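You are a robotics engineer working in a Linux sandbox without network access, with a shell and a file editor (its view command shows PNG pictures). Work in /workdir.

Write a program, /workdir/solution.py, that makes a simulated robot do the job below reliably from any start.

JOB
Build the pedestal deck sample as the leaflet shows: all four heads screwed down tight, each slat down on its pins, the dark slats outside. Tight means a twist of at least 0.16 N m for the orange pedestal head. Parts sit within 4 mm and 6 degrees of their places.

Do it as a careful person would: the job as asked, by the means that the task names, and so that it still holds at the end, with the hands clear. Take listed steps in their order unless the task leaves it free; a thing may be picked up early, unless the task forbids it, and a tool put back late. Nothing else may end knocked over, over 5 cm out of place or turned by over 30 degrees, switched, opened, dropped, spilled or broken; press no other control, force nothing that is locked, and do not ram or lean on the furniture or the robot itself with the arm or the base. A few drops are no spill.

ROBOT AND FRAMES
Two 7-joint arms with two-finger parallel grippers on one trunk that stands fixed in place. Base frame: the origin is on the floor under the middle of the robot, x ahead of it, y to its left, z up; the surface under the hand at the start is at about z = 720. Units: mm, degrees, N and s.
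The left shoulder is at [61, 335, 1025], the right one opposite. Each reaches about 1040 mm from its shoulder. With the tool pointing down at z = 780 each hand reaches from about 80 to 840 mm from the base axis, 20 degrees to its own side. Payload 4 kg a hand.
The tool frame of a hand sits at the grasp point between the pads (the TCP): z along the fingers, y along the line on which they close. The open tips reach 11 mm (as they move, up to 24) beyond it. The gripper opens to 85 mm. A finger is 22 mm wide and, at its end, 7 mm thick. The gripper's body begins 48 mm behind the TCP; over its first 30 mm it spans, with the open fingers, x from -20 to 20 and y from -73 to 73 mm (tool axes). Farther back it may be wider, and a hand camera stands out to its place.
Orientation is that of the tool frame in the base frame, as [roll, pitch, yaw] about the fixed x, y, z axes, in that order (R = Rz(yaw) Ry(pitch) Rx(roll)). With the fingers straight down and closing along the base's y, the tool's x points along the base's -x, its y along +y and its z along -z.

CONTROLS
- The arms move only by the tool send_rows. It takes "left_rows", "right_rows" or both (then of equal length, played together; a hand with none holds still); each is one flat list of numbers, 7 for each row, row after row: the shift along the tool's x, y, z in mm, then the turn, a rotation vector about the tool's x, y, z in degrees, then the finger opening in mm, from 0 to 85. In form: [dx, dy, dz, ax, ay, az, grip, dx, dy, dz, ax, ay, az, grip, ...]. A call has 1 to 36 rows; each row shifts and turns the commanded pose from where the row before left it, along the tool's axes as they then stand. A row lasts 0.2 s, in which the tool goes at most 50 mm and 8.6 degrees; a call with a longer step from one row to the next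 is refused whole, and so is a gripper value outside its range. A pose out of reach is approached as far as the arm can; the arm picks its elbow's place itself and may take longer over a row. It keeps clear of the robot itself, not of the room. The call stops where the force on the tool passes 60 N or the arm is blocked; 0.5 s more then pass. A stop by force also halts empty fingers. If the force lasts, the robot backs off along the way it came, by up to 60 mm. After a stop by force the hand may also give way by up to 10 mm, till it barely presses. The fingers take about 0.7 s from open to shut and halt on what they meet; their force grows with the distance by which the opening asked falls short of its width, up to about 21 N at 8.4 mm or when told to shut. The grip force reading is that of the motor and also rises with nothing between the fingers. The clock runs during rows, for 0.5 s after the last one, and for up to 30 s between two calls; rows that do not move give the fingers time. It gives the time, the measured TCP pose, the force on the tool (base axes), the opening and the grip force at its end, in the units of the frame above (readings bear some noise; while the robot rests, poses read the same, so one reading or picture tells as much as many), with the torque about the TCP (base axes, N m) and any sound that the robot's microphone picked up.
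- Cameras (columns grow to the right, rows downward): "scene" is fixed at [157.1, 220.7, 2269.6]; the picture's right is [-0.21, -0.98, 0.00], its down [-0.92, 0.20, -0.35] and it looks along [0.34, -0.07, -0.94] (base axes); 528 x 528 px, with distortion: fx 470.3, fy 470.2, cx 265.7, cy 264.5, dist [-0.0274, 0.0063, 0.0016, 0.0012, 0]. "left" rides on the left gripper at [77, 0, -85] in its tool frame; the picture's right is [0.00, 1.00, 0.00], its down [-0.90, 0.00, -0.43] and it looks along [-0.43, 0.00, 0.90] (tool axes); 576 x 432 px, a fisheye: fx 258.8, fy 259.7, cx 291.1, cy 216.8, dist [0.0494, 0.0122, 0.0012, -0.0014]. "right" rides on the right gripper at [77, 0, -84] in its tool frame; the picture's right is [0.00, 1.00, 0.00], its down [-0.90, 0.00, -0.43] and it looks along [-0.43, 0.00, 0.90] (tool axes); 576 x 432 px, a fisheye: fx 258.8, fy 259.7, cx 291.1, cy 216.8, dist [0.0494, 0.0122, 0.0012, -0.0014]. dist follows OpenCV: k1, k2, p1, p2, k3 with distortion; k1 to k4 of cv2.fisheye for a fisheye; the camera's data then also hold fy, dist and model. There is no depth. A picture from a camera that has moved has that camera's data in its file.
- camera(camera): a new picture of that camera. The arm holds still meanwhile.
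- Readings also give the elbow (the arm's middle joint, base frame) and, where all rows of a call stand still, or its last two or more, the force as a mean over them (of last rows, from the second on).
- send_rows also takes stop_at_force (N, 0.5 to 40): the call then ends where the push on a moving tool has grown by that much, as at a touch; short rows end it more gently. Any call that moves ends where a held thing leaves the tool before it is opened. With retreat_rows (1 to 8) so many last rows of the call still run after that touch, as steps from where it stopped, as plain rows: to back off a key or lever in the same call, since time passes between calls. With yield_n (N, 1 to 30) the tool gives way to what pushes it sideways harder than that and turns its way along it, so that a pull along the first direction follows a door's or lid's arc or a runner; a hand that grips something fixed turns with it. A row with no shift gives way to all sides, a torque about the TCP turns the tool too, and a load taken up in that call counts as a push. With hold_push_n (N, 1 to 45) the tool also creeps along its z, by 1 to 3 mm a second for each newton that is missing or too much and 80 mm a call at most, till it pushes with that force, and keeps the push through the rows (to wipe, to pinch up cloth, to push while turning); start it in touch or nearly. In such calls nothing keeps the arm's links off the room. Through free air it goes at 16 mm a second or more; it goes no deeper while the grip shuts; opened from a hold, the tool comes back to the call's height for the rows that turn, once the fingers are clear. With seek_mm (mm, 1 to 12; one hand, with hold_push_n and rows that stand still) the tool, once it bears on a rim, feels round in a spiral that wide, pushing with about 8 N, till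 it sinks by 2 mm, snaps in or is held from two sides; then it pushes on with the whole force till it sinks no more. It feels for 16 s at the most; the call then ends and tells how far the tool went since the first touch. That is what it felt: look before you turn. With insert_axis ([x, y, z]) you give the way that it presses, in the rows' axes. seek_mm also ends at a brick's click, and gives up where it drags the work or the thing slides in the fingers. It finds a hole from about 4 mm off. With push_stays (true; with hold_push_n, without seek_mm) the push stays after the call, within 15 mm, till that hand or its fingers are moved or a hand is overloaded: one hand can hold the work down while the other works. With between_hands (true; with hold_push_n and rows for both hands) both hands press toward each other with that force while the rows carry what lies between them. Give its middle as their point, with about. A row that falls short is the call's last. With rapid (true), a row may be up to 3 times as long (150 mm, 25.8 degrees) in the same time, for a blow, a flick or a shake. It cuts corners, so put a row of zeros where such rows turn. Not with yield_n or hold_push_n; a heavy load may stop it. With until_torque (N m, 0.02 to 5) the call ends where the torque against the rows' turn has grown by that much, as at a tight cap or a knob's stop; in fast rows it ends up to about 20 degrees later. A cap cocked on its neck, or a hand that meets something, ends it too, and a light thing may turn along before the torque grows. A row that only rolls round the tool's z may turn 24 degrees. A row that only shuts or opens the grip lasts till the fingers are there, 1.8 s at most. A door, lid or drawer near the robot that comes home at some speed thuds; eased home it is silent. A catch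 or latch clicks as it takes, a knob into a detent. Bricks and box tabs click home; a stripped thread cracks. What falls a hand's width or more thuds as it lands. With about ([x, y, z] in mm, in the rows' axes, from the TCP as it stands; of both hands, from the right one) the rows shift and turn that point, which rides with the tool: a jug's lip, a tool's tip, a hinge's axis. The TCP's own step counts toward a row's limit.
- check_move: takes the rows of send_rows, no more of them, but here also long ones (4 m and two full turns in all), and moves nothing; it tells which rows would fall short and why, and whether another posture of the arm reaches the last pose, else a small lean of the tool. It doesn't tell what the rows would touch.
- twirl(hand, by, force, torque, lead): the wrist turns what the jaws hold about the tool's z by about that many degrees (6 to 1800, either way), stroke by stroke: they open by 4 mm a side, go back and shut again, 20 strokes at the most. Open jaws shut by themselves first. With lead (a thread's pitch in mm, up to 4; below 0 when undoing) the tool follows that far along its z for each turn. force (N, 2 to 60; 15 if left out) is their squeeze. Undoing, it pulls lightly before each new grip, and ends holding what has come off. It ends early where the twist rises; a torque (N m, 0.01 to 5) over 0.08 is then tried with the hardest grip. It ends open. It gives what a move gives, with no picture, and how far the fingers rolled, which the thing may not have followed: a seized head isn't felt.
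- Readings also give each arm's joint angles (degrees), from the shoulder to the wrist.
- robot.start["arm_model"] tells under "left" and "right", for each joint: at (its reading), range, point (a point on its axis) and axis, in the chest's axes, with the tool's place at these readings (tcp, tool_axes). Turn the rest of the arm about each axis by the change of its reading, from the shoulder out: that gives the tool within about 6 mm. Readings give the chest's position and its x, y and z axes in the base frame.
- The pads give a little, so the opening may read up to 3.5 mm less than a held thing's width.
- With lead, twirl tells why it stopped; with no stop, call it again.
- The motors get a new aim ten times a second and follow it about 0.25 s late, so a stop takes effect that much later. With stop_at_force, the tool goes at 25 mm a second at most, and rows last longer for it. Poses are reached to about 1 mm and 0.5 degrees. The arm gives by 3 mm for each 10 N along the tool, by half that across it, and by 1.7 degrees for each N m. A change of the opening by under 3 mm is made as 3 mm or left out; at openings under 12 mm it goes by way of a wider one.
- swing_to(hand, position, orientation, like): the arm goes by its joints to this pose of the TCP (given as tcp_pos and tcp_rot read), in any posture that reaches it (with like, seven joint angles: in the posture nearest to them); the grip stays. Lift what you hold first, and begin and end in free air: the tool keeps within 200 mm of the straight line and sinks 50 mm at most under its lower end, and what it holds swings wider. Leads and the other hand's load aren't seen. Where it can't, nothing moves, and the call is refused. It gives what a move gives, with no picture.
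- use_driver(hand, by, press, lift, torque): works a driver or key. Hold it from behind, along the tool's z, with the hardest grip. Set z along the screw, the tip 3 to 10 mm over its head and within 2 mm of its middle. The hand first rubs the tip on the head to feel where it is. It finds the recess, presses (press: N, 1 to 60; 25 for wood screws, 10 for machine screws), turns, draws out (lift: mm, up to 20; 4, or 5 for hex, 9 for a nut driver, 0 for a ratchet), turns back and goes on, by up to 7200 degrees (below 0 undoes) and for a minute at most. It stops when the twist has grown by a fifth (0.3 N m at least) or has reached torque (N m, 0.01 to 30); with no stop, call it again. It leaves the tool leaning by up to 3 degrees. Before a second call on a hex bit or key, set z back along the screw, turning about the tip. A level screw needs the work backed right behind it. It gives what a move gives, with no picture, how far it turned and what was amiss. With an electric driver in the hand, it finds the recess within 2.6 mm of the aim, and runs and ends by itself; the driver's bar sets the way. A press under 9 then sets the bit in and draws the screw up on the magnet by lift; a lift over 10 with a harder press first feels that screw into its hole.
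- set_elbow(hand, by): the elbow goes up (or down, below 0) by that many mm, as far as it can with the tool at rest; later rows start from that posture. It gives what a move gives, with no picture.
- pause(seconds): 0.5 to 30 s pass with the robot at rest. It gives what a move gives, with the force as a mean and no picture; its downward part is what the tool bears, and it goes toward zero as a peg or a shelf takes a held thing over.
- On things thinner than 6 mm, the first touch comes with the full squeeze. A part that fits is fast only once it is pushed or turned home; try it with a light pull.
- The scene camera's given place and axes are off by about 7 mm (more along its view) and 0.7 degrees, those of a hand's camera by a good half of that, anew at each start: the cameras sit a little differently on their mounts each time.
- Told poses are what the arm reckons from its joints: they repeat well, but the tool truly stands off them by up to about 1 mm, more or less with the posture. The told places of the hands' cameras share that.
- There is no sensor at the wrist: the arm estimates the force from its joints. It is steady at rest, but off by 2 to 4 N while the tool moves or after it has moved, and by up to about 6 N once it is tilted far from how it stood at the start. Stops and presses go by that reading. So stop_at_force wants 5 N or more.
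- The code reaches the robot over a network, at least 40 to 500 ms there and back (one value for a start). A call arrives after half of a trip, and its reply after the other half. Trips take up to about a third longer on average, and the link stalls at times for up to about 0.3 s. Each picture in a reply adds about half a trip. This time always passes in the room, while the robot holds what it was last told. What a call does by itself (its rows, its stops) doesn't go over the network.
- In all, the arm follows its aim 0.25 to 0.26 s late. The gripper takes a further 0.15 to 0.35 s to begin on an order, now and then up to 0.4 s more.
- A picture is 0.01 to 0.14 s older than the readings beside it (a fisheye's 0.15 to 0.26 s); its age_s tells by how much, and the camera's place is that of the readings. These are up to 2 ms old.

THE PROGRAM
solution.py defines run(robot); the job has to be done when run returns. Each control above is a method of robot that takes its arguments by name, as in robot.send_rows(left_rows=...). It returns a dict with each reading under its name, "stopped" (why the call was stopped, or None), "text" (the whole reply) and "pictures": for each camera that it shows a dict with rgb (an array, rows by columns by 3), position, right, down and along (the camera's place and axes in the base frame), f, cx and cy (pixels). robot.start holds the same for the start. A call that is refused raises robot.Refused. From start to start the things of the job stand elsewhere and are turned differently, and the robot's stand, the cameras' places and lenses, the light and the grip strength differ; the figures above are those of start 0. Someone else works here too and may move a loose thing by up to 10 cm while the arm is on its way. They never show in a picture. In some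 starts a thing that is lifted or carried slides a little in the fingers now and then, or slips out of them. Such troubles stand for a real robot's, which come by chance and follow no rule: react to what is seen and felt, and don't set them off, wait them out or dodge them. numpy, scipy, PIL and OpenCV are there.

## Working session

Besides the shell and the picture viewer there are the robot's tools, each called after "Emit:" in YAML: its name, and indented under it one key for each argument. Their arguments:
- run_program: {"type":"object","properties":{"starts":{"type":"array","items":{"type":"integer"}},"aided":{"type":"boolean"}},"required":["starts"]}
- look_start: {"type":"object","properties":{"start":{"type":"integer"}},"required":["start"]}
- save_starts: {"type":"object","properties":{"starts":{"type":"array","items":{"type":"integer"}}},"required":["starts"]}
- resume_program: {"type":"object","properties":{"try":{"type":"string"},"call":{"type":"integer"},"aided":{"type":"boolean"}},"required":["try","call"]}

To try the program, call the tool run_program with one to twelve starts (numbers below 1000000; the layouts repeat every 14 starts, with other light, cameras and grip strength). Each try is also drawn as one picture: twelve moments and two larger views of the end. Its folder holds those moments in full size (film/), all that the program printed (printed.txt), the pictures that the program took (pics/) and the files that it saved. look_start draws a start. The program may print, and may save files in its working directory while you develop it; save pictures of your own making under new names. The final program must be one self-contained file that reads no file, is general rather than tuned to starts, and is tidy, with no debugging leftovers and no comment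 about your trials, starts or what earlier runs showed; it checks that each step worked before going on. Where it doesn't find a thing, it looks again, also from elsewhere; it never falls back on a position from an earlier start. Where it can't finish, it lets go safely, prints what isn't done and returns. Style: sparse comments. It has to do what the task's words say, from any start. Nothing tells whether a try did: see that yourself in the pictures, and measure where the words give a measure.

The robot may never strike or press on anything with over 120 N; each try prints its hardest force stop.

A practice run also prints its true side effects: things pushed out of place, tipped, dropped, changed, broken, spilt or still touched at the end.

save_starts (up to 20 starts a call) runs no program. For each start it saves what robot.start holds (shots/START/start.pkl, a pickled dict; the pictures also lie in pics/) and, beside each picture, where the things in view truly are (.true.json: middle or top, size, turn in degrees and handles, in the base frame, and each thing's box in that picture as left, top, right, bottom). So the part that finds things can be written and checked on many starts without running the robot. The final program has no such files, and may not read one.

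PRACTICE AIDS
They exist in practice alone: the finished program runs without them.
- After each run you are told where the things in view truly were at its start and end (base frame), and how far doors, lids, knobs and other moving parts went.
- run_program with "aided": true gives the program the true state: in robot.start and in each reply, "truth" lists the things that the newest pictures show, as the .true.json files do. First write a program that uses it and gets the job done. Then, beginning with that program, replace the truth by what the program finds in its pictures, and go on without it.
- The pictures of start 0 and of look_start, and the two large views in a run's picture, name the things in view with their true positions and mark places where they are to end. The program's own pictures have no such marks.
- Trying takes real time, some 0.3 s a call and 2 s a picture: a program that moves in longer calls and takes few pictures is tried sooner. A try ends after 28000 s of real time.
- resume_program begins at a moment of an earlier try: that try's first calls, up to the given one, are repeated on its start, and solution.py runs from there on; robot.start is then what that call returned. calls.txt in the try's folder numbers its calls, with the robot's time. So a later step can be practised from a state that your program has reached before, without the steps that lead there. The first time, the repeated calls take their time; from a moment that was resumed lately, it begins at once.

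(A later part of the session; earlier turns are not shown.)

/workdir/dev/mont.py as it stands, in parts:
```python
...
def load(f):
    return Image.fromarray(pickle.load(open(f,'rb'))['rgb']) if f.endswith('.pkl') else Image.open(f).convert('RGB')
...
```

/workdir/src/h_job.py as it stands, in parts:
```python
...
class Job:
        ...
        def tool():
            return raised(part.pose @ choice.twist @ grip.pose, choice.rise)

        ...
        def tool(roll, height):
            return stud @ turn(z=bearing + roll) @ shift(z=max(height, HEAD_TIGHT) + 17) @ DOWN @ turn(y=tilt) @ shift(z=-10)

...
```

Emit:
run_program:
  starts: [0,1,12,13]
  aided: true

```text
start 0: the program ran to its end; ended at 1666 s after 610 calls; force stops 0; side effects: deck rim2 on the floor; picture: runs/012_start0/film.png
truly, at the start (base frame, mm): black joist pad middle [590.0, -146.0, 735.0], turned -101.0 degrees; black joist pad middle [684.0, -367.0, 735.0], turned 20.0 degrees; black joist pad middle [684.0, -242.0, 735.0], turned 112.0 degrees; black joist pad middle [546.0, -389.0, 735.0], turned 103.0 degrees; aluminum joist middle [673.0, -2.0, 750.0], turned -90.0 degrees; ivory rim board middle [668.0, 688.0, 754.0], turned 0.0 degrees; aluminum joist middle [673.0, -70.0, 750.0], turned -90.0 degrees; ivory rim board middle [668.0, 733.0, 754.0], turned 0.0 degrees; walnut deck slat middle [673.0, 378.0, 741.0], turned 0.0 degrees; sand deck slat middle [673.0, 458.0, 741.0], turned 0.0 degrees; sand deck slat middle [673.0, 618.0, 741.0], turned 0.0 degrees; walnut deck slat middle [673.0, 538.0, 741.0], turned 0.0 degrees; orange pedestal head middle [840.0, -226.0, 753.0], turned -180.0 degrees; orange pedestal head middle [591.0, -238.0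, 757.0], turned -159.0 degrees; orange pedestal head middle [793.0, -148.0, 757.0], turned 145.0 degrees; orange pedestal head middle [770.0, -363.0, 757.0], turned -47.0 degrees
truly, at the end (base frame, mm): black joist pad middle [740.0, 268.0, 790.0], turned -102.0 degrees; black joist pad middle [637.0, 267.0, 790.0], turned 16.0 degrees; black joist pad middle [740.0, 97.0, 790.0], turned 109.0 degrees; black joist pad middle [635.0, 98.0, 790.0], turned -129.0 degrees; aluminum joist middle [688.0, 267.0, 813.0], turned -90.0 degrees; ivory rim board middle [801.0, 183.0, 818.0], turned -90.0 degrees; aluminum joist middle [687.0, 98.0, 813.0], turned -90.0 degrees; ivory rim board middle [-60.0, 661.0, 6.0], turned -54.0 degrees; walnut deck slat middle [673.0, 378.0, 741.0], turned 0.0 degrees; sand deck slat middle [673.0, 458.0, 741.0], turned 0.0 degrees; sand deck slat middle [673.0, 618.0, 741.0], turned 0.0 degrees; walnut deck slat middle [673.0, 538.0, 741.0], turned 0.0 degrees; orange pedestal head middle [636.0, 98.0, 782.0], turned -163.0 degrees; orange pedestal head middle [740.0, 268.0, 782.0], turned -157.0 degrees; orange pedestal head middle [636.0, 268.0, 782.0], turned 146.0 degrees; orange pedestal head middle [740.0, 98.0, 782.0], turned -45.0 degrees
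Trying again: a pad left the fingers.
Trying again: a rim does not sit right.
Trying again: no rim was found.
Trying again: no rim was found.
Trying again: no rim was found.
Trying again: no rim was found.
Trying again: no rim was found.
Trying again: no rim was found.
Trying again: no rim was found.
Not done: rim, sand, sand, walnut, walnut
END clock 1665.9 cpu 495

start 1: the program ran to its end; ended at 968 s after 408 calls; force stops 0; side effects: none; picture: runs/012_start1/film.png
truly, at the start (base frame, mm): black joist pad middle [728.0, -315.0, 735.0], turned 145.0 degrees; black joist pad middle [770.0, -396.0, 732.0], turned 159.0 degrees; black joist pad middle [831.0, -278.0, 735.0], turned -157.0 degrees; black joist pad middle [590.0, -384.0, 735.0], turned 66.0 degrees; aluminum joist middle [739.0, -18.0, 750.0], turned -92.0 degrees; ivory rim board middle [718.0, 688.0, 754.0], turned 0.0 degrees; aluminum joist middle [723.0, -70.0, 750.0], turned -90.0 degrees; ivory rim board middle [718.0, 733.0, 754.0], turned 0.0 degrees; walnut deck slat middle [676.0, 386.0, 741.0], turned 0.0 degrees; sand deck slat middle [723.0, 458.0, 741.0], turned 0.0 degrees; sand deck slat middle [723.0, 618.0, 741.0], turned 0.0 degrees; walnut deck slat middle [723.0, 538.0, 741.0], turned 0.0 degrees; orange pedestal head middle [549.0, 8.0, 754.0], turned -51.0 degrees; orange pedestal head middle [583.0, -177.0, 757.0], turned 158.0 degrees; orange pedestal head middle [552.0, 100.0, 755.0], turned 175.0 degrees; orange pedestal head middle [678.0, -208.0, 757.0], turned 5.0 degrees
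truly, at the end (base frame, mm): black joist pad middle [791.0, 267.0, 790.0], turned 143.0 degrees; black joist pad middle [687.0, 267.0, 790.0], turned -159.0 degrees; black joist pad middle [789.0, 98.0, 790.0], turned 63.0 degrees; aluminum joist middle [739.0, -18.0, 750.0], turned -92.0 degrees; ivory rim board middle [718.0, 688.0, 754.0], turned 0.0 degrees; aluminum joist middle [723.0, -70.0, 750.0], turned -90.0 degrees; ivory rim board middle [718.0, 733.0, 754.0], turned 0.0 degrees; walnut deck slat middle [676.0, 386.0, 741.0], turned 0.0 degrees; sand deck slat middle [723.0, 458.0, 741.0], turned 0.0 degrees; sand deck slat middle [723.0, 618.0, 741.0], turned 0.0 degrees; walnut deck slat middle [723.0, 538.0, 741.0], turned 0.0 degrees; orange pedestal head middle [790.0, 97.0, 782.0], turned 57.0 degrees; orange pedestal head middle [790.0, 267.0, 782.0], turned 160.0 degrees; orange pedestal head middle [686.0, 268.0, 782.0], turned -172.0 degrees; orange pedestal head middle [686.0, 98.0, 782.0], turned 12.0 degrees; vice screw bar middle [408.0, -580.0, 926.0], turned to -0.0 degrees (shut 0.0, open 200.0)
truly, parts that move: vice screw bar turns from 0 (shut) to 200 (open) degrees: -0 at the start, -0 to -0 on the way, -0 at the end
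Trying again: a head left the fingers.
Trying again: the fingers did not get round a pad.
Trying again: the fingers did not get round a pad.
Trying again: the fingers did not get round a pad.
Trying again: the fingers did not get round a pad.
Trying again: the fingers did not get round a pad.
Trying again: the fingers did not get round a pad.
Trying again: the fingers did not get round a pad.
Trying again: the fingers did not get round a pad.
Not done: pad, joist, joist, rim, rim, sand, sand, walnut, walnut
END clock 968.1 cpu 35

start 12: the program ran to its end; ended at 1015 s after 427 calls; force stops 0; side effects: none; picture: runs/012_start12/film.png
truly, at the start (base frame, mm): black joist pad middle [554.0, -331.0, 735.0], turned -19.0 degrees; black joist pad middle [699.0, -373.0, 735.0], turned -75.0 degrees; black joist pad middle [789.0, -336.0, 735.0], turned 128.0 degrees; black joist pad middle [830.0, -187.0, 732.0], turned -165.0 degrees; aluminum joist middle [833.0, -12.0, 749.0], turned -92.0 degrees; ivory rim board middle [668.0, 688.0, 754.0], turned 0.0 degrees; aluminum joist middle [673.0, -70.0, 750.0], turned -90.0 degrees; ivory rim board middle [668.0, 733.0, 754.0], turned 0.0 degrees; walnut deck slat middle [673.0, 378.0, 741.0], turned 0.0 degrees; sand deck slat middle [673.0, 458.0, 741.0], turned 0.0 degrees; sand deck slat middle [673.0, 618.0, 741.0], turned 0.0 degrees; walnut deck slat middle [673.0, 538.0, 741.0], turned 0.0 degrees; orange pedestal head middle [573.0, -152.0, 757.0], turned 180.0 degrees; orange pedestal head middle [556.0, -242.0, 757.0], turned 24.0 degrees; orange pedestal head middle [716.0, -140.0, 757.0], turned -179.0 degrees; orange pedestal head middle [668.0, -242.0, 757.0], turned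 180.0 degrees
truly, at the end (base frame, mm): black joist pad middle [740.0, 267.0, 790.0], turned -19.0 degrees; black joist pad middle [739.0, 98.0, 790.0], turned -75.0 degrees; black joist pad middle [636.0, 269.0, 790.0], turned 124.0 degrees; black joist pad middle [635.0, 99.0, 790.0], turned -165.0 degrees; aluminum joist middle [833.0, -12.0, 749.0], turned -92.0 degrees; ivory rim board middle [668.0, 688.0, 754.0], turned 0.0 degrees; aluminum joist middle [673.0, -70.0, 750.0], turned -90.0 degrees; ivory rim board middle [668.0, 733.0, 754.0], turned 0.0 degrees; walnut deck slat middle [673.0, 378.0, 741.0], turned 0.0 degrees; sand deck slat middle [673.0, 458.0, 741.0], turned 0.0 degrees; sand deck slat middle [673.0, 618.0, 741.0], turned 0.0 degrees; walnut deck slat middle [673.0, 538.0, 741.0], turned 0.0 degrees; orange pedestal head middle [739.0, 98.0, 782.0], turned 177.0 degrees; orange pedestal head middle [740.0, 268.0, 782.0], turned 22.0 degrees; orange pedestal head middle [636.0, 268.0, 782.0], turned -178.0 degrees; orange pedestal head middle [635.0, 98.0, 782.0], turned -174.0 degrees
Trying again: a head is not where it was.
Trying again: a pad left the fingers.
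Trying again: the fingers did not get round a joist.
Trying again: the fingers did not get round a joist.
Trying again: the fingers did not get round a joist.
Trying again: the fingers did not get round a joist.
Trying again: the fingers did not get round a joist.
Trying again: the fingers did not get round a joist.
Trying again: the fingers did not get round a joist.
Trying again: the fingers did not get round a joist.
Not done: joist, joist, rim, rim, sand, sand, walnut, walnut
END clock 1015.0 cpu 41

start 13: the program ran to its end; ended at 1281 s after 446 calls; force stops 0; side effects: none; picture: runs/012_start13/film.png
truly, at the start (base frame, mm): black joist pad middle [548.0, -318.0, 735.0], turned 41.0 degrees; black joist pad middle [757.0, -391.0, 734.0], turned -111.0 degrees; black joist pad middle [829.0, -270.0, 733.0], turned 16.0 degrees; black joist pad middle [518.0, -155.0, 735.0], turned -89.0 degrees; aluminum joist middle [720.0, 2.0, 750.0], turned 92.0 degrees; ivory rim board middle [668.0, 688.0, 754.0], turned 0.0 degrees; aluminum joist middle [683.0, -66.0, 750.0], turned 89.0 degrees; ivory rim board middle [668.0, 733.0, 754.0], turned 0.0 degrees; walnut deck slat middle [526.0, 262.0, 741.0], turned 86.0 degrees; sand deck slat middle [673.0, 458.0, 741.0], turned 0.0 degrees; sand deck slat middle [673.0, 618.0, 741.0], turned 0.0 degrees; walnut deck slat middle [673.0, 538.0, 741.0], turned 0.0 degrees; orange pedestal head middle [525.0, 61.0, 757.0], turned -67.0 degrees; orange pedestal head middle [527.0, -227.0, 757.0], turned 108.0 degrees; orange pedestal head middle [700.0, -229.0, 757.0], turned -34.0 degrees; orange pedestal head middle [553.0, -406.0, 752.0], turned -66.0 degrees
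truly, at the end (base frame, mm): black joist pad middle [740.0, 98.0, 790.0], turned 49.0 degrees; black joist pad middle [636.0, 97.0, 790.0], turned 18.0 degrees; black joist pad middle [636.0, 266.0, 790.0], turned 14.0 degrees; black joist pad middle [739.0, 267.0, 790.0], turned -88.0 degrees; aluminum joist middle [555.0, 108.0, 760.0], turned 127.0 degrees; ivory rim board middle [645.0, 0.0, 737.0], turned 5.0 degrees; aluminum joist middle [688.0, 98.0, 813.0], turned 90.0 degrees; ivory rim board middle [687.0, 185.0, 809.0], turned -89.0 degrees; walnut deck slat middle [526.0, 262.0, 741.0], turned 86.0 degrees; sand deck slat middle [673.0, 458.0, 741.0], turned 0.0 degrees; sand deck slat middle [673.0, 618.0, 741.0], turned 0.0 degrees; walnut deck slat middle [673.0, 538.0, 741.0], turned 0.0 degrees; orange pedestal head middle [739.0, 268.0, 782.0], turned -65.0 degrees; orange pedestal head middle [741.0, 98.0, 782.0], turned 111.0 degrees; orange pedestal head middle [635.0, 267.0, 782.0], turned -34.0 degrees; orange pedestal head middle [637.0, 97.0, 782.0], turned -58.0 degrees
truly, parts that move: vice screw bar turns from 0 (shut) to 200 (open) degrees: -0 at the start, -0 to -0 on the way, -0 at the end; vice jaw slides from 0 (shut) to 80 (open) mm: -0 at the start, -0 to -0 on the way, -0 at the end
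Trying again: a rim does not sit in the fingers as it did.
Trying again: a rim left the fingers.
Trying again: a rim does not sit right.
Trying again: no way was found to take a rim.
Trying again: no way was found to take a rim.
Trying again: no way was found to take a rim.
Trying again: no way was found to take a rim.
Trying again: no way was found to take a rim.
Not done: rim, rim, sand, sand, walnut, walnut
END clock 1280.9 cpu 126
```

```bash
cd /workdir; (python3 dev/rp.py 012_start1 012_start12 012_start13 012_start0 > /tmp/rp.log 2>&1 &) ; cat > dev/lg.sh <<'EOF'
# lg RUN FROM TO [short]
awk -v a=$2 -v b=$3 -v s=$4 '/^#/{n=substr($1,2)+0; if(n>=a&&n<=b&&(!s||($3!="l"&&$3!="r"&&$3!="track_deck"&&$4!="done")||/STOP|heard/))print}' /workdir/runs/$1/dbg.txt | sed -E 's/ +/ /g; s/\[ /[/g; s/ \]/]/g; s/, /,/g; s/: the force on the tool.*/ force/; s/ \((left|right) hand\)//' | cut -c1-190
EOF
grep STEP runs/012_start0/dbg.txt | tr '\n' ' '; echo; sh dev/lg.sh 012_start0 38 80
```

```text
#26 t48 STEP ('head', 52.0, 85.0) #78 t213 STEP ('head', 52.0, -85.0) #138 t389 STEP ('head', -52.0, 85.0) #195 t557 STEP ('head', -52.0, -85.0) #260 t732 STEP ('pad', 52.0, 85.0) #273 t757 STEP ('pad', 52.0, -85.0) #310 t829 STEP ('pad', -52.0, 85.0) #337 t885 STEP ('pad', -52.0, -85.0) #364 t943 STEP ('joist', 0, 85.0) #378 t967 STEP ('joist', 0, -85.0) #394 t994 STEP ('rim', 114.0, 0) #409 t1023 STEP ('rim', -114.0, 0) 
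#38 t87 l 4 to [737.2 270.7 847.2] err [-0.5 -0.3 -1.1] 0.0 gap 69.6 F [-2.8,0.8,-0.1] j [-20 61 55 39] t 0.15
#38 t87 insert done
#39 t87 track_deck [687.8 182.7 731.3] 0.27
#39 t87 inspect [-0.8 0.4] merit 0.85 moved [0.2 -0. -0.6] [-0.1 0. 0.1]; head at [739.9 267.8 793.5] yaw 0.3 lean 0.1 | err [-0.1 -0.2 -0.5] yaw 0.0 tilt 0
#39 t87 fit_part done
#40 t92 l 21 to [739.4 268. 860.] err [-0.1 -0.2 -0.6] 0.3 gap 69.6 F [-1.2,0.6,1.2] j [15 38 81 -95] t 0.15
#41 t96 l 15 to [739.4 268. 795.] err [-0.8 -0.3 -1.3] 0.2 gap 69.6 F [-1.3,0.9,-0.2] j [15 43 73 -94] t -0.03
#42 t98 l 2 to [739.4 268. 795.] err [0.3 -0.3 -0.3] 0.4 gap 53.6 F [1.7,0.6,-0.1] j [15 43 72 -94] t 0.02
#43 t106 l 29 to [739.4 268. 792.8] err [0.3 0.5 -0.4] 0.1 gap 53.6 F [-0.5,2.4,2.3] j [-21 41 74 92] T 0.14
#44 t108 l 2 to [739.4 268. 792.8] err [-0. -0.5 -1.6] 0.1 gap 68.4 F [-0.8,-0.6,-0.7] j [-21 42 74 92] t -0.03
#45 t114 l 27 to [739.4 268. 792.8] err [-0.7 0.1 -1.7] 0.2 gap 68.0 F [-0.9,0.1,-0.6] j [16 43 73 -94] t -0.07
#46 t116 l 2 to [739.4 268. 792.8] err [0.4 0.1 -1.8] 0.1 gap 54.0 F [-0.3,1.9,-0.5] j [16 42 73 -94] t 0.14
#47 t123 l 29 to [739.4 268. 790.6] err [0.2 -0.1 -1.9] 0.1 gap 54.0 F [-1.7,2.2,1.1] j [-22 42 73 92] T 0.09
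#48 t124 l 2 to [739.4 268. 790.6] err [0.2 -0.1 -1.9] 0.1 gap 68.0 F [-2.0,1.5,1.2] j [-22 42 73 92] t 0.06
#49 t130 l 27 to [739.4 268. 790.6] err [-0.1 -0.3 -2.4] 0.2 gap 68.0 F [-0.8,1.2,0.8] j [15 43 72 -94] t 0.02
#50 t133 l 2 to [739.4 268. 790.6] err [0.3 -0.2 -2.2] 0.3 gap 53.6 F [2.3,0.5,0.8] j [15 43 72 -94] t 0.0
#51 t141 l 29 to [739.4 268. 788.3] err [0.3 0.3 -2.4] 0.4 gap 53.6 F [0.9,2.7,2.8] j [-21 42 73 92] T 0.13
#52 t143 l 2 to [739.4 268. 788.3] err [-0.3 -0.3 -2.7] 0.4 gap 67.7 F [-1.2,0.3,0.1] j [-21 42 73 92] t 0.1
#53 t149 l 27 to [739.4 268. 788.3] err [0.1 -0.4 -2.8] 0.5 gap 67.7 F [-1.9,1.7,0.5] j [14 44 71 -94] t 0.08
#54 t151 l 2 to [739.4 268. 788.3] err [0.4 -0.4 -2.4] 0.4 gap 53.2 F [1.2,1.2,0.6] j [14 44 72 -94] t 0.1
#55 t157 l 29 to [739.4 268. 786.1] err [0.3 0.6 -2.3] 0.4 gap 53.2 F [2.2,3.3,1.6] j [-21 42 73 92] T -0.01
#56 t160 l 2 to [739.4 268. 786.1] err [0.3 0.6 -2.3] 0.4 gap 68.0 F [-1.2,1.4,-0.3] j [-21 42 73 92] t -0.09
#57 t166 l 27 to [739.4 268. 786.1] err [0.2 -0.1 -3.6] 0.4 gap 68.0 F [-1.4,0.8,0.3] j [16 43 72 -93] t 0.17
#58 t168 l 2 to [739.4 268. 786.1] err [0.4 -0.1 -3.7] 0.5 gap 54.0 F [1.9,0.4,0.2] j [16 43 72 -93] t 0.15
#59 t174 l 26 to [739.4 268. 784.1] err [0.3 0.2 -3.7] 0.4 gap 54.0 F [1.9,-1.4,0.8] j [-18 42 72 78] T 0.24
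#60 t176 l 2 to [739.4 268. 784.1] err [-0.1 0.2 -4.1] 0.4 gap 68.0 F [-0.3,-0.2,0.4] j [-18 42 72 78] t 0.13
#61 t182 l 26 to [739.4 268. 784.1] err [-0.1 -0.1 -3.7] 0.4 gap 68.0 F [-0.2,0.6,0.8] j [16 44 71 -93] t -0.07
#62 t184 l 2 to [739.4 268. 784.1] err [0.3 -0.1 -3.5] 0.5 gap 53.6 F [2.5,0.3,1.5] j [16 44 71 -93] t -0.1
#63 t186 l 57 to [739.4 268. 783.3] err [0.2 0. -2.9] 179.0 gap 53.6 F [-1.0,1.4,1.2] j [13 44 71 -74] T 0.08 STOP row 8: the torque grew by the amount asked; the
#64 t188 l 2 to [739.6 268. 780.4] err [0. -0.1 0.] 0.0 gap 68.8 F [-1.7,1.2,0.9] j [13 44 71 -74] t 0.09
#65 t190 l 2 to [739.6 268. 780.4] err [0. 0. 0.2] 0.1 gap 53.6 F [-1.6,1.2,1.1] j [13 44 71 -74] t 0.06
#66 t196 l 51 to [739.4 268. 783.3] err [0.2 0.3 -3.5] 110.3 gap 53.6 F [-3.7,1.8,0.4] j [0 43 70 -10] T -0.04 STOP row 21: the torque grew by the amount asked; th
#67 t197 l 2 to [739.6 268.3 779.8] err [0.1 0. 0.1] 0.5 gap 68.8 F [-2.6,1.2,1.3] j [0 43 70 -10] t -0.01
#68 t199 l 2 to [739.6 268.3 779.8] err [0. -0.2 0.7] 0.5 gap 53.6 F [-2.8,0.9,3.7] j [0 43 70 -10] t 0.0
#69 t201 l 32 to [739.4 268. 783.3] err [0.2 0.1 -2.8] 105.2 gap 53.6 F [-1.0,2.2,0.9] j [-1 43 71 -5] T -0.12 STOP row 3: the torque grew by the amount asked; the
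#70 t202 l 2 to [739.6 268.1 780.5] err [0. 0. 0.] 0.5 gap 68.8 F [-1.2,1.7,0.7] j [-1 43 71 -6] t 0.01
#71 t204 l 2 to [739.6 268.1 780.5] err [0. 0. 0.1] 0.5 gap 53.6 F [-1.2,1.7,0.8] j [-1 43 71 -6] t 0.01
#72 t205 l 30 to [739.4 268. 783.3] err [-0.2 0.2 -2.6] 104.0 gap 53.6 F [-1.0,1.7,1.2] j [-1 43 71 -4] T -0.22 STOP row 3: the torque grew by the amount asked; the
#73 t207 l 2 to [739.2 268.2 780.7] err [0. 0. 0.1] 0.0 gap 67.7 F [-0.8,1.3,1.2] j [-1 43 71 -4] t -0.06
#74 t209 l 2 to [739.2 268.2 780.7] err [-0.1 0. 0.1] 0.1 gap 53.6 F [-0.7,1.3,1.3] j [-1 43 71 -4] t -0.04
#75 t210 l 30 to [739.4 268. 783.3] err [-0.7 0. -2.2] 103.1 gap 53.6 F [-1.9,2.0,0.9] j [-1 43 71 -3] T -0.08 STOP row 2: the torque grew by the amount asked; the
#76 t212 l 2 to [738.7 268. 781.1] err [0. 0.1 0.] 0.5 gap 68.0 F [-1.1,1.6,1.1] j [-1 43 71 -4] t 0.1
#77 t213 l 4 to [738.7 268.2 836.1] err [-0. 0. 0.1] 0.5 gap 68.0 F [0.1,1.3,1.0] j [-1 40 77 -4] t -0.04
#78 t213 track_deck [688.1 182.8 731.4] 0.14
#78 t213 inspect [-0.7 0.2] merit 0.88 moved [0.2 0. -0.7] [-0.2 -0.3 0.]; head at [739.9 268. 781.7] yaw 0.1 lean 0.4 | err [-0.1 0. -0.3] yaw 0.0 tilt 0
#78 t213 screw done
#78 t213 STEP ('head',52.0,-85.0)
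#79 t218 l 12 to [300. 369.9 1014.9] err [-0.7 -1.4 -0.9] 0.4 gap 68.0 F [-1.7,0.0,0.2] j [1 119 68 9] t -0.19
#80 t222 r 13 to [769.8 -363.2 821.5] err [-1. 1.4 0.1] 0.2 gap 69.2 F [-0.8,-0.7,0.4] j [-21 24 85 -2] t -0.29
```

```bash
cd /workdir; sh dev/lg.sh 012_start0 260 310 s; sh dev/lg.sh 012_start0 364 394 s;  sh dev/lg.sh 012_start0 395 432
```

```text
#260 t732 inspect [0.2 0.4] merit 0.88 moved [0.4 0.1 0.2] [-0.1 -0.5 0.]; head at [636.1 98.3 781.4] yaw 0.1 lean 0.5 | err [0.1 0.3 -0.6] yaw 0.0 tilt 0
#260 t732 STEP ('pad',52.0,85.0)
#262 t735 still_there merit 0.90 moved [-0.1 0. -0.2] [-0. -0. 0.]; pad at [589.9 -145.9 734.] yaw 0.0 lean 0.0 | err [-0.1 0.1 -1.] yaw 0.0 tilt 0
#264 t740 still_there merit 0.92 moved [-0.5 -0. 0.1] [0. 0. -0.]; pad at [589.5 -146. 734.1] yaw 0.0 lean 0.0 | err [-0.5 0. -0.9] yaw 0.0 tilt 0
#268 t748 measure_hold merit 0.85 moved [-0.9 0.5 -1.2] [-0. 1.1 0.]; pad at [737.6 269.5 830.6] yaw -29.6 lean 1.2 | err [-1.4 1.5 -2.4] yaw 0.0 tilt 0
#273 t757 inspect [-1.1 0.2] merit 0.77 moved [0.3 0.5 -1.1] [-0.8 -0.4 0.]; pad at [740.1 268.4 788.7] yaw 0.2 lean 0.9 | err [0.1 0.4 -1.3] yaw 0.0 tilt 0
#273 t757 STEP ('pad',52.0,-85.0)
#276 t766 still_there merit 0.91 moved [0. -0.1 -0.1] [-0. -0. 0.]; pad at [684.1 -242.1 734.1] yaw 0.0 lean 0.0 | err [0.1 -0.1 -0.9] yaw 0.0 tilt 0
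#278 t770 still_there merit 0.93 moved [-0.5 -0.1 0.1] [0. 0. 0.]; pad at [683.6 -242.2 734.1] yaw 0.0 lean 0.0 | err [-0.4 -0.2 -0.9] yaw 0.0 tilt 0
#282 t777 measure_hold merit 0.86 moved [-0.4 -0. -1.1] [-0. 0.6 0.]; pad at [593.1 -144.2 762.8] yaw 0.1 lean 0.6 | err [-0.9 -0.2 -2.2] yaw 0.0 tilt 0
#289 t791 still_there merit 0.87 moved [0.8 0.4 -0.2] [-0. -0. 0.]; pad at [594.7 -143.7 734.2] yaw 0.1 lean 0.2 | err [-0.3 0.3 -0.8] yaw 0.0 tilt 0
#291 t795 still_there merit 0.93 moved [-0.1 -0.1 -0.1] [0. 0. -0.]; pad at [594.6 -143.8 734.] yaw 0.1 lean 0.2 | err [-0.4 0.2 -1.] yaw 0.0 tilt 0
#293 t799 !! pick a pad left the fingers
#297 t804 take_stock 
#299 t808 still_there merit 0.85 moved [0.2 0.1 -0.2] [-0. -0. 0.]; pad at [594.3 -144.5 734.2] yaw 0.0 lean 0.0 | err [0.3 0.5 -0.8] yaw 0.0 tilt 0
#301 t812 still_there merit 0.90 moved [-0.1 0.3 -0.] [0. 0. 0.]; pad at [594.2 -144.3 734.2] yaw 0.0 lean 0.0 | err [0.2 0.7 -0.8] yaw 0.0 tilt 0
#305 t820 measure_hold merit 0.79 moved [-0.8 0.7 -1.1] [-0.1 0.9 -0.]; pad at [740.2 99.7 831.9] yaw -44.7 lean 0.9 | err [-0.8 0.7 -2.1] yaw 0.0 tilt 0
#310 t829 inspect [-1.5 0.4] merit 0.73 moved [0.4 0.2 -1.6] [0.6 0.3 -0.]; pad at [740.2 97.7 788.3] yaw 0.2 lean 0.6 | err [-0.8 0.7 -1.7] yaw 0.0 tilt 0
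#310 t829 STEP ('pad',-52.0,85.0)
#364 t943 inspect [-1.1 1.] merit 0.72 moved [-1.2 0.3 -1.2] [-0.4 -0.4 -0.]; pad at [634.9 98.2 788.8] yaw 0.1 lean 0.5 | err [-0.1 0.2 -1.2] yaw 0.0 tilt 0
#364 t943 STEP ('joist',0,85.0)
#366 t945 still_there merit 0.86 moved [-1.4 0.1 -0.6] [0. 0. 0.1]; joist at [671.9 -2.2 748.7] yaw 0.1 lean 0.1 | err [-1.1 -0.2 -1.3] yaw 0.1 tilt 0
#368 t950 still_there merit 0.67 moved [0.5 -0.1 0.5] [0. 0.1 0.]; joist at [672.4 -2.3 749.1] yaw 0.1 lean 0.1 | err [-0.6 -0.3 -0.9] yaw 0.1 tilt 0
#372 t957 measure_hold merit 0.69 moved [-0.1 0. 0.1] [-0. 0.1 -0.1]; joist at [687.7 267.8 846.8] yaw 0.1 lean 0.3 | err [-0.3 -0.2 -1.2] yaw 0.1 tilt 0
#378 t967 inspect [0.8 0.8] merit 0.84 moved [0.1 -0.5 -0.5] [-0.2 1.1 -0.4]; joist at [687.9 267.2 812.8] yaw -0.2 lean 1.0 | err [-0.1 0.2 -0.2] yaw -0.2 tilt 0
#378 t967 STEP ('joist',0,-85.0)
#380 t971 still_there merit 0.86 moved [-0.9 0.1 -0.5] [0. 0.1 0.1]; joist at [671.9 -70. 748.9] yaw 0.1 lean 0.1 | err [-1.1 -0. -1.1] yaw 0.1 tilt 0
#382 t976 still_there merit 0.61 moved [0.6 -0.3 0.3] [0. 0. 0.]; joist at [672.5 -70.3 749.2] yaw 0.1 lean 0.1 | err [-0.5 -0.3 -0.8] yaw 0.1 tilt 0
#386 t982 measure_hold merit 0.75 moved [0.1 0. -4.] [-0. 0.3 0.2]; joist at [687.9 97.7 844.2] yaw 0.0 lean 0.5 | err [-0.1 0.7 -0.8] yaw 0.0 tilt 0
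#388 t984 measure_hold merit 0.75 moved [0. -0. -0.1] [-0. -0.1 0.]; joist at [687.6 98. 833.6] yaw 0.0 lean 0.2 | err [-0.4 -0. -1.4] yaw 0.0 tilt 0
#394 t994 inspect [1.1 0.6] merit 0.84 moved [0.5 0.3 -0.4] [-0.4 1. -0.3]; joist at [688.9 98.5 812.7] yaw -0.2 lean 0.0 | err [-0.1 0.5 -0.3] yaw -0.2 tilt 0
#394 t994 STEP ('rim',114.0,0)
#395 t998 l 14 to [694.1 687.1 844.3] err [-0.6 1.1 -0.7] 0.2 gap 28.4 F [-1.7,0.5,0.3] j [-41 48 62 18] t -0.13
#396 t998 still_there merit 0.85 moved [-0.1 0.7 -0.1] [0. 0. -0.1]; rim at [667.5 687.3 753.9] yaw -0.0 lean 0.3 | err [-0.5 -0.7 -0.1] yaw -0.0 tilt 0
#397 t1002 l 15 to [694.1 687.4 779.2] err [-0.1 0.5 -0.] 0.2 gap 28.4 F [-1.3,1.0,-0.5] j [-40 51 56 17] t 0.19
#398 t1002 still_there merit 0.75 moved [1.3 -0.1 0.] [0. -0. 0.1]; rim at [668.8 687.2 753.9] yaw 0.1 lean 0.3 | err [0.8 -0.8 -0.1] yaw 0.1 tilt 0
#399 t1004 l 2 to [694.1 687.4 779.2] err [0. 0.5 0.3] 0.2 gap 12.0 F [-1.1,1.2,-0.3] j [-40 51 56 17] t 0.12
#400 t1006 l 5 to [694.1 687.9 795.5] err [0.5 0.6 1.] 0.1 gap 12.0 F [-2.4,0.5,-0.8] j [-40 51 58 17] t 0.01
#400 t1006 pick done
#401 t1012 l 24 to [797. 158.1 878.3] err [0.5 0.6 0.8] 0.4 gap 12.0 F [0.2,0.5,-0.3] j [-54 16 86 75] t 0.01
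#402 t1012 measure_hold merit 0.83 moved [-0. 1.3 -0.1] [0. 0.3 0.1]; rim at [800. 185.1 853.5] yaw -89.3 lean 6.1 | err [-0. 0.1 -0.5] yaw -0.3 tilt 6
#402 t1012 track_deck [687.5 182.4 731.1] 0.19
#403 t1014 l 4 to [796.9 156.5 864.6] err [0.4 0.1 0.6] 0.2 gap 12.0 F [-1.6,1.0,0.1] j [-54 18 84 75] t 0.18
#404 t1017 l 13 to [796.9 156.5 844.1] err [0.9 1.2 0.9] 0.3 gap 12.0 F [2.0,1.5,0.1] j [-53 21 81 75] t 0.15
#405 t1018 l 2 to [796.9 156.5 844.1] err [0.4 0.5 0.3] 0.3 gap 28.4 F [-1.4,1.2,1.0] j [-53 22 80 74] t 0.14
#406 t1020 l 4 to [800.9 157. 844.4] err [0.3 0.8 0.4] 0.1 gap 28.4 F [-1.5,1.4,0.9] j [-54 27 76 73] t 0.09
#407 t1021 l 4 to [793. 157. 899.4] err [-0.3 0.6 1.] 0.1 gap 28.4 F [-2.7,1.5,0.1] j [-56 25 82 73] t 0.09
#407 t1021 insert done
#408 t1023 l 3 to [732.5 157.6 900.4] err [-0.5 1.2 0.5] 0.1 gap 28.4 F [-1.4,0.8,0.3] j [-57 52 69 63] t 0.12
#409 t1023 track_deck [687.3 182.6 731.] 0.03
#409 t1023 inspect [-1.1 0.4] merit 0.86 moved [0.1 0.1 -1.2] [-1.1 -0.2 -0.4]; rim at [801.6 182.9 817.1] yaw 90.0 lean 0.0 | err [-0.4 -0.1 -0.9] yaw -0.0 tilt 0
#409 t1023 fit_part done
#409 t1023 STEP ('rim',-114.0,0)
#410 t1027 l 14 to [693.9 730.9 844.6] err [-0. 0.9 0.5] 0.4 gap 28.4 F [-1.1,0.5,0.6] j [-36 17 85 29] t 0.06
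#411 t1027 still_there merit 0.85 moved [-0.5 -0.1 -0.1] [0. 0. -0.]; rim at [667.1 732.3 753.9] yaw 0.0 lean 0.1 | err [-0.9 -0.7 -0.1] yaw 0.0 tilt 0
#412 t1032 l 16 to [695.4 732.2 779.5] err [-0.1 0.5 1.3] 0.1 gap 28.4 F [-1.6,1.1,-0.3] j [-35 22 77 27] t 0.03
#413 t1032 still_there merit 0.57 moved [0.3 -0.1 -0.1] [0. 0. -0.1]; rim at [667.5 732.2 753.8] yaw -0.1 lean 0.1 | err [-0.5 -0.8 -0.2] yaw -0.1 tilt 0
#414 t1034 l 2 to [695.4 732.2 779.5] err [-0.1 0.1 0.9] 0.1 gap 12.0 F [-2.2,0.6,0.1] j [-35 22 77 27] t 0.02
#415 t1035 l 5 to [695.3 732.3 796.4] err [0. 0.4 0.6] 0.0 gap 12.0 F [-1.2,-0.1,-2.0] j [-35 21 79 28] t -0.02
#415 t1035 pick done
#416 t1041 l 26 to [572.4 154.5 879.6] err [-0.2 -0.2 1.1] 0.3 gap 12.0 F [-0.2,0.7,-0.1] j [-58 82 66 44] t -0.05
#417 t1041 measure_hold merit 0.84 moved [0. -0.2 0.5] [0. 0.5 0.1]; rim at [572.1 181.8 854.7] yaw -89.9 lean 0.7 | err [0.1 0.8 -0.3] yaw 0.1 tilt 0
#417 t1041 track_deck [687.3 183.3 730.4] 0.17
#418 t1044 l 5 to [569.4 155.4 864.8] err [-0.2 -0.3 0.4] 0.2 gap 12.0 F [-1.6,0.8,0.2] j [-57 84 63 43] t 0.15
#419 t1044 measure_hold merit 0.84 moved [0.1 0. -0.] [-0. -0.2 -0.]; rim at [568.9 182.5 838.9] yaw -89.3 lean 0.2 | err [-0.1 0.5 -0.1] yaw -0.3 tilt 0
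#419 t1044 track_deck [687.2 183. 730.1] 0.24
#420 t1046 l 3 to [559.5 154.9 864.4] err [-0.1 -0.1 0.1] 0.3 gap 12.0 F [-1.3,1.1,0.0] j [-57 86 61 41] t 0.19
#421 t1046 measure_hold merit 0.84 moved [0. -0.1 -0.1] [0. 0. -0.]; rim at [558.4 182. 838.1] yaw -88.0 lean 0.3 | err [0.4 0. 0.1] yaw -0.0 tilt 1
#421 t1046 track_deck [686.2 183. 729.5] 0.19
#422 t1049 l 10 to [519.5 155.7 863.9] err [0.3 -0.1 0.7] 0.0 gap 12.0 F [-1.7,-0.4,-0.4] j [-57 95 56 32] t 0.06
#423 t1052 l 13 to [519.5 155.7 843.4] err [-0. -0.3 -0.2] 0.0 gap 12.0 F [-1.4,0.1,0.3] j [-55 97 53 30] t 0.11
#424 t1054 l 2 to [519.5 155.7 843.4] err [0.1 -0.2 -0.1] 0.0 gap 28.4 F [-1.3,0.2,1.1] j [-55 97 53 30] t 0.11 heard: thud
#425 t1055 l 4 to [519.6 155.5 898.3] err [0.5 -0.3 0.1] 0.0 gap 28.4 F [-1.0,1.4,0.1] j [-59 93 60 34] t 0.06 heard: thud
#425 t1055 insert done
#426 t1056 l 3 to [450.2 146.1 898.4] err [0.1 -0. 0.2] 0.1 gap 28.4 F [-0.9,0.7,0.3] j [-61 105 53 27] t 0.05
#427 t1056 track_deck [685.8 182.8 729.3] 0.44
#427 t1056 inspect [inf inf] merit 0.00 moved [-16.7 -1. 13.1] [-6.3 -2.4 -0.8]; rim at [494.8 179.7 857.4] yaw 99.1 lean 0.0 | err [-306.2 -3.3 39.4] yaw 9.1 tilt 0
#427 t1056 !! fit_part a rim does not sit right
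#428 t1060 l 10 to [470.9 187.8 929.3] err [0.8 -0.1 0.3] 0.3 gap 28.4 F [-1.5,-0.3,0.1] j [-42 98 61 -21] t 0.09
#430 t1063 l 10 to [494.1 204.6 929.3] err [0.1 -0.5 0.5] 0.3 gap 28.4 F [-0.7,0.5,1.0] j [-60 94 68 40] t 0.09
#431 t1063 take_stock 
#432 t1070 l 18 to [478.8 160.2 929.3] err [-0.2 0.4 0.3] 0.3 gap 28.4 F [-1.9,1.0,-0.2] j [-24 95 60 -84] t 0.01
```

```bash
cd /workdir; python3 -c "
import pickle,numpy as np
for k in (4,8,10,11):
    S=pickle.load(open('runs/012_start0/snap%02d.pkl'%k,'rb')); R=np.array(S['paver'][1])[:3,:3]; print(k,abs(R@R.T-np.eye(3)).max())"
for s in 1 12 13; do grep -E '!!' runs/012_start$s/dbg.txt | head -4 | tr '\n' ' '; echo;  grep -E 'left the tool|held thing' runs/012_start$s/dbg.txt | cut -c1-170; done; cat /tmp/rp.log
```

```text
4 3.3909897112494036e-10
8 2.224829938279882e-06
10 0.0005407792222194008
11 0.004877555975348891
#156 t388 !! travel a head left the fingers #343 t841 !! pick the fingers did not get round a pad #352 t859 !! pick the fingers did not get round a pad #361 t876 !! pick the fingers did not get round a pad 
#28 t67 !! pick a head is not where it was #257 t713 !! travel a pad left the fingers #362 t902 !! pick the fingers did not get round a joist #371 t917 !! pick the fingers did not get round a joist 
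#392 t1094 !! measure_hold a rim does not sit in the fingers as it did #393 t1099 !! travel a rim left the fingers #417 t1169 !! fit_part a rim does not sit right #444 t1244 !! fit_part no way was found to take a rim 
```

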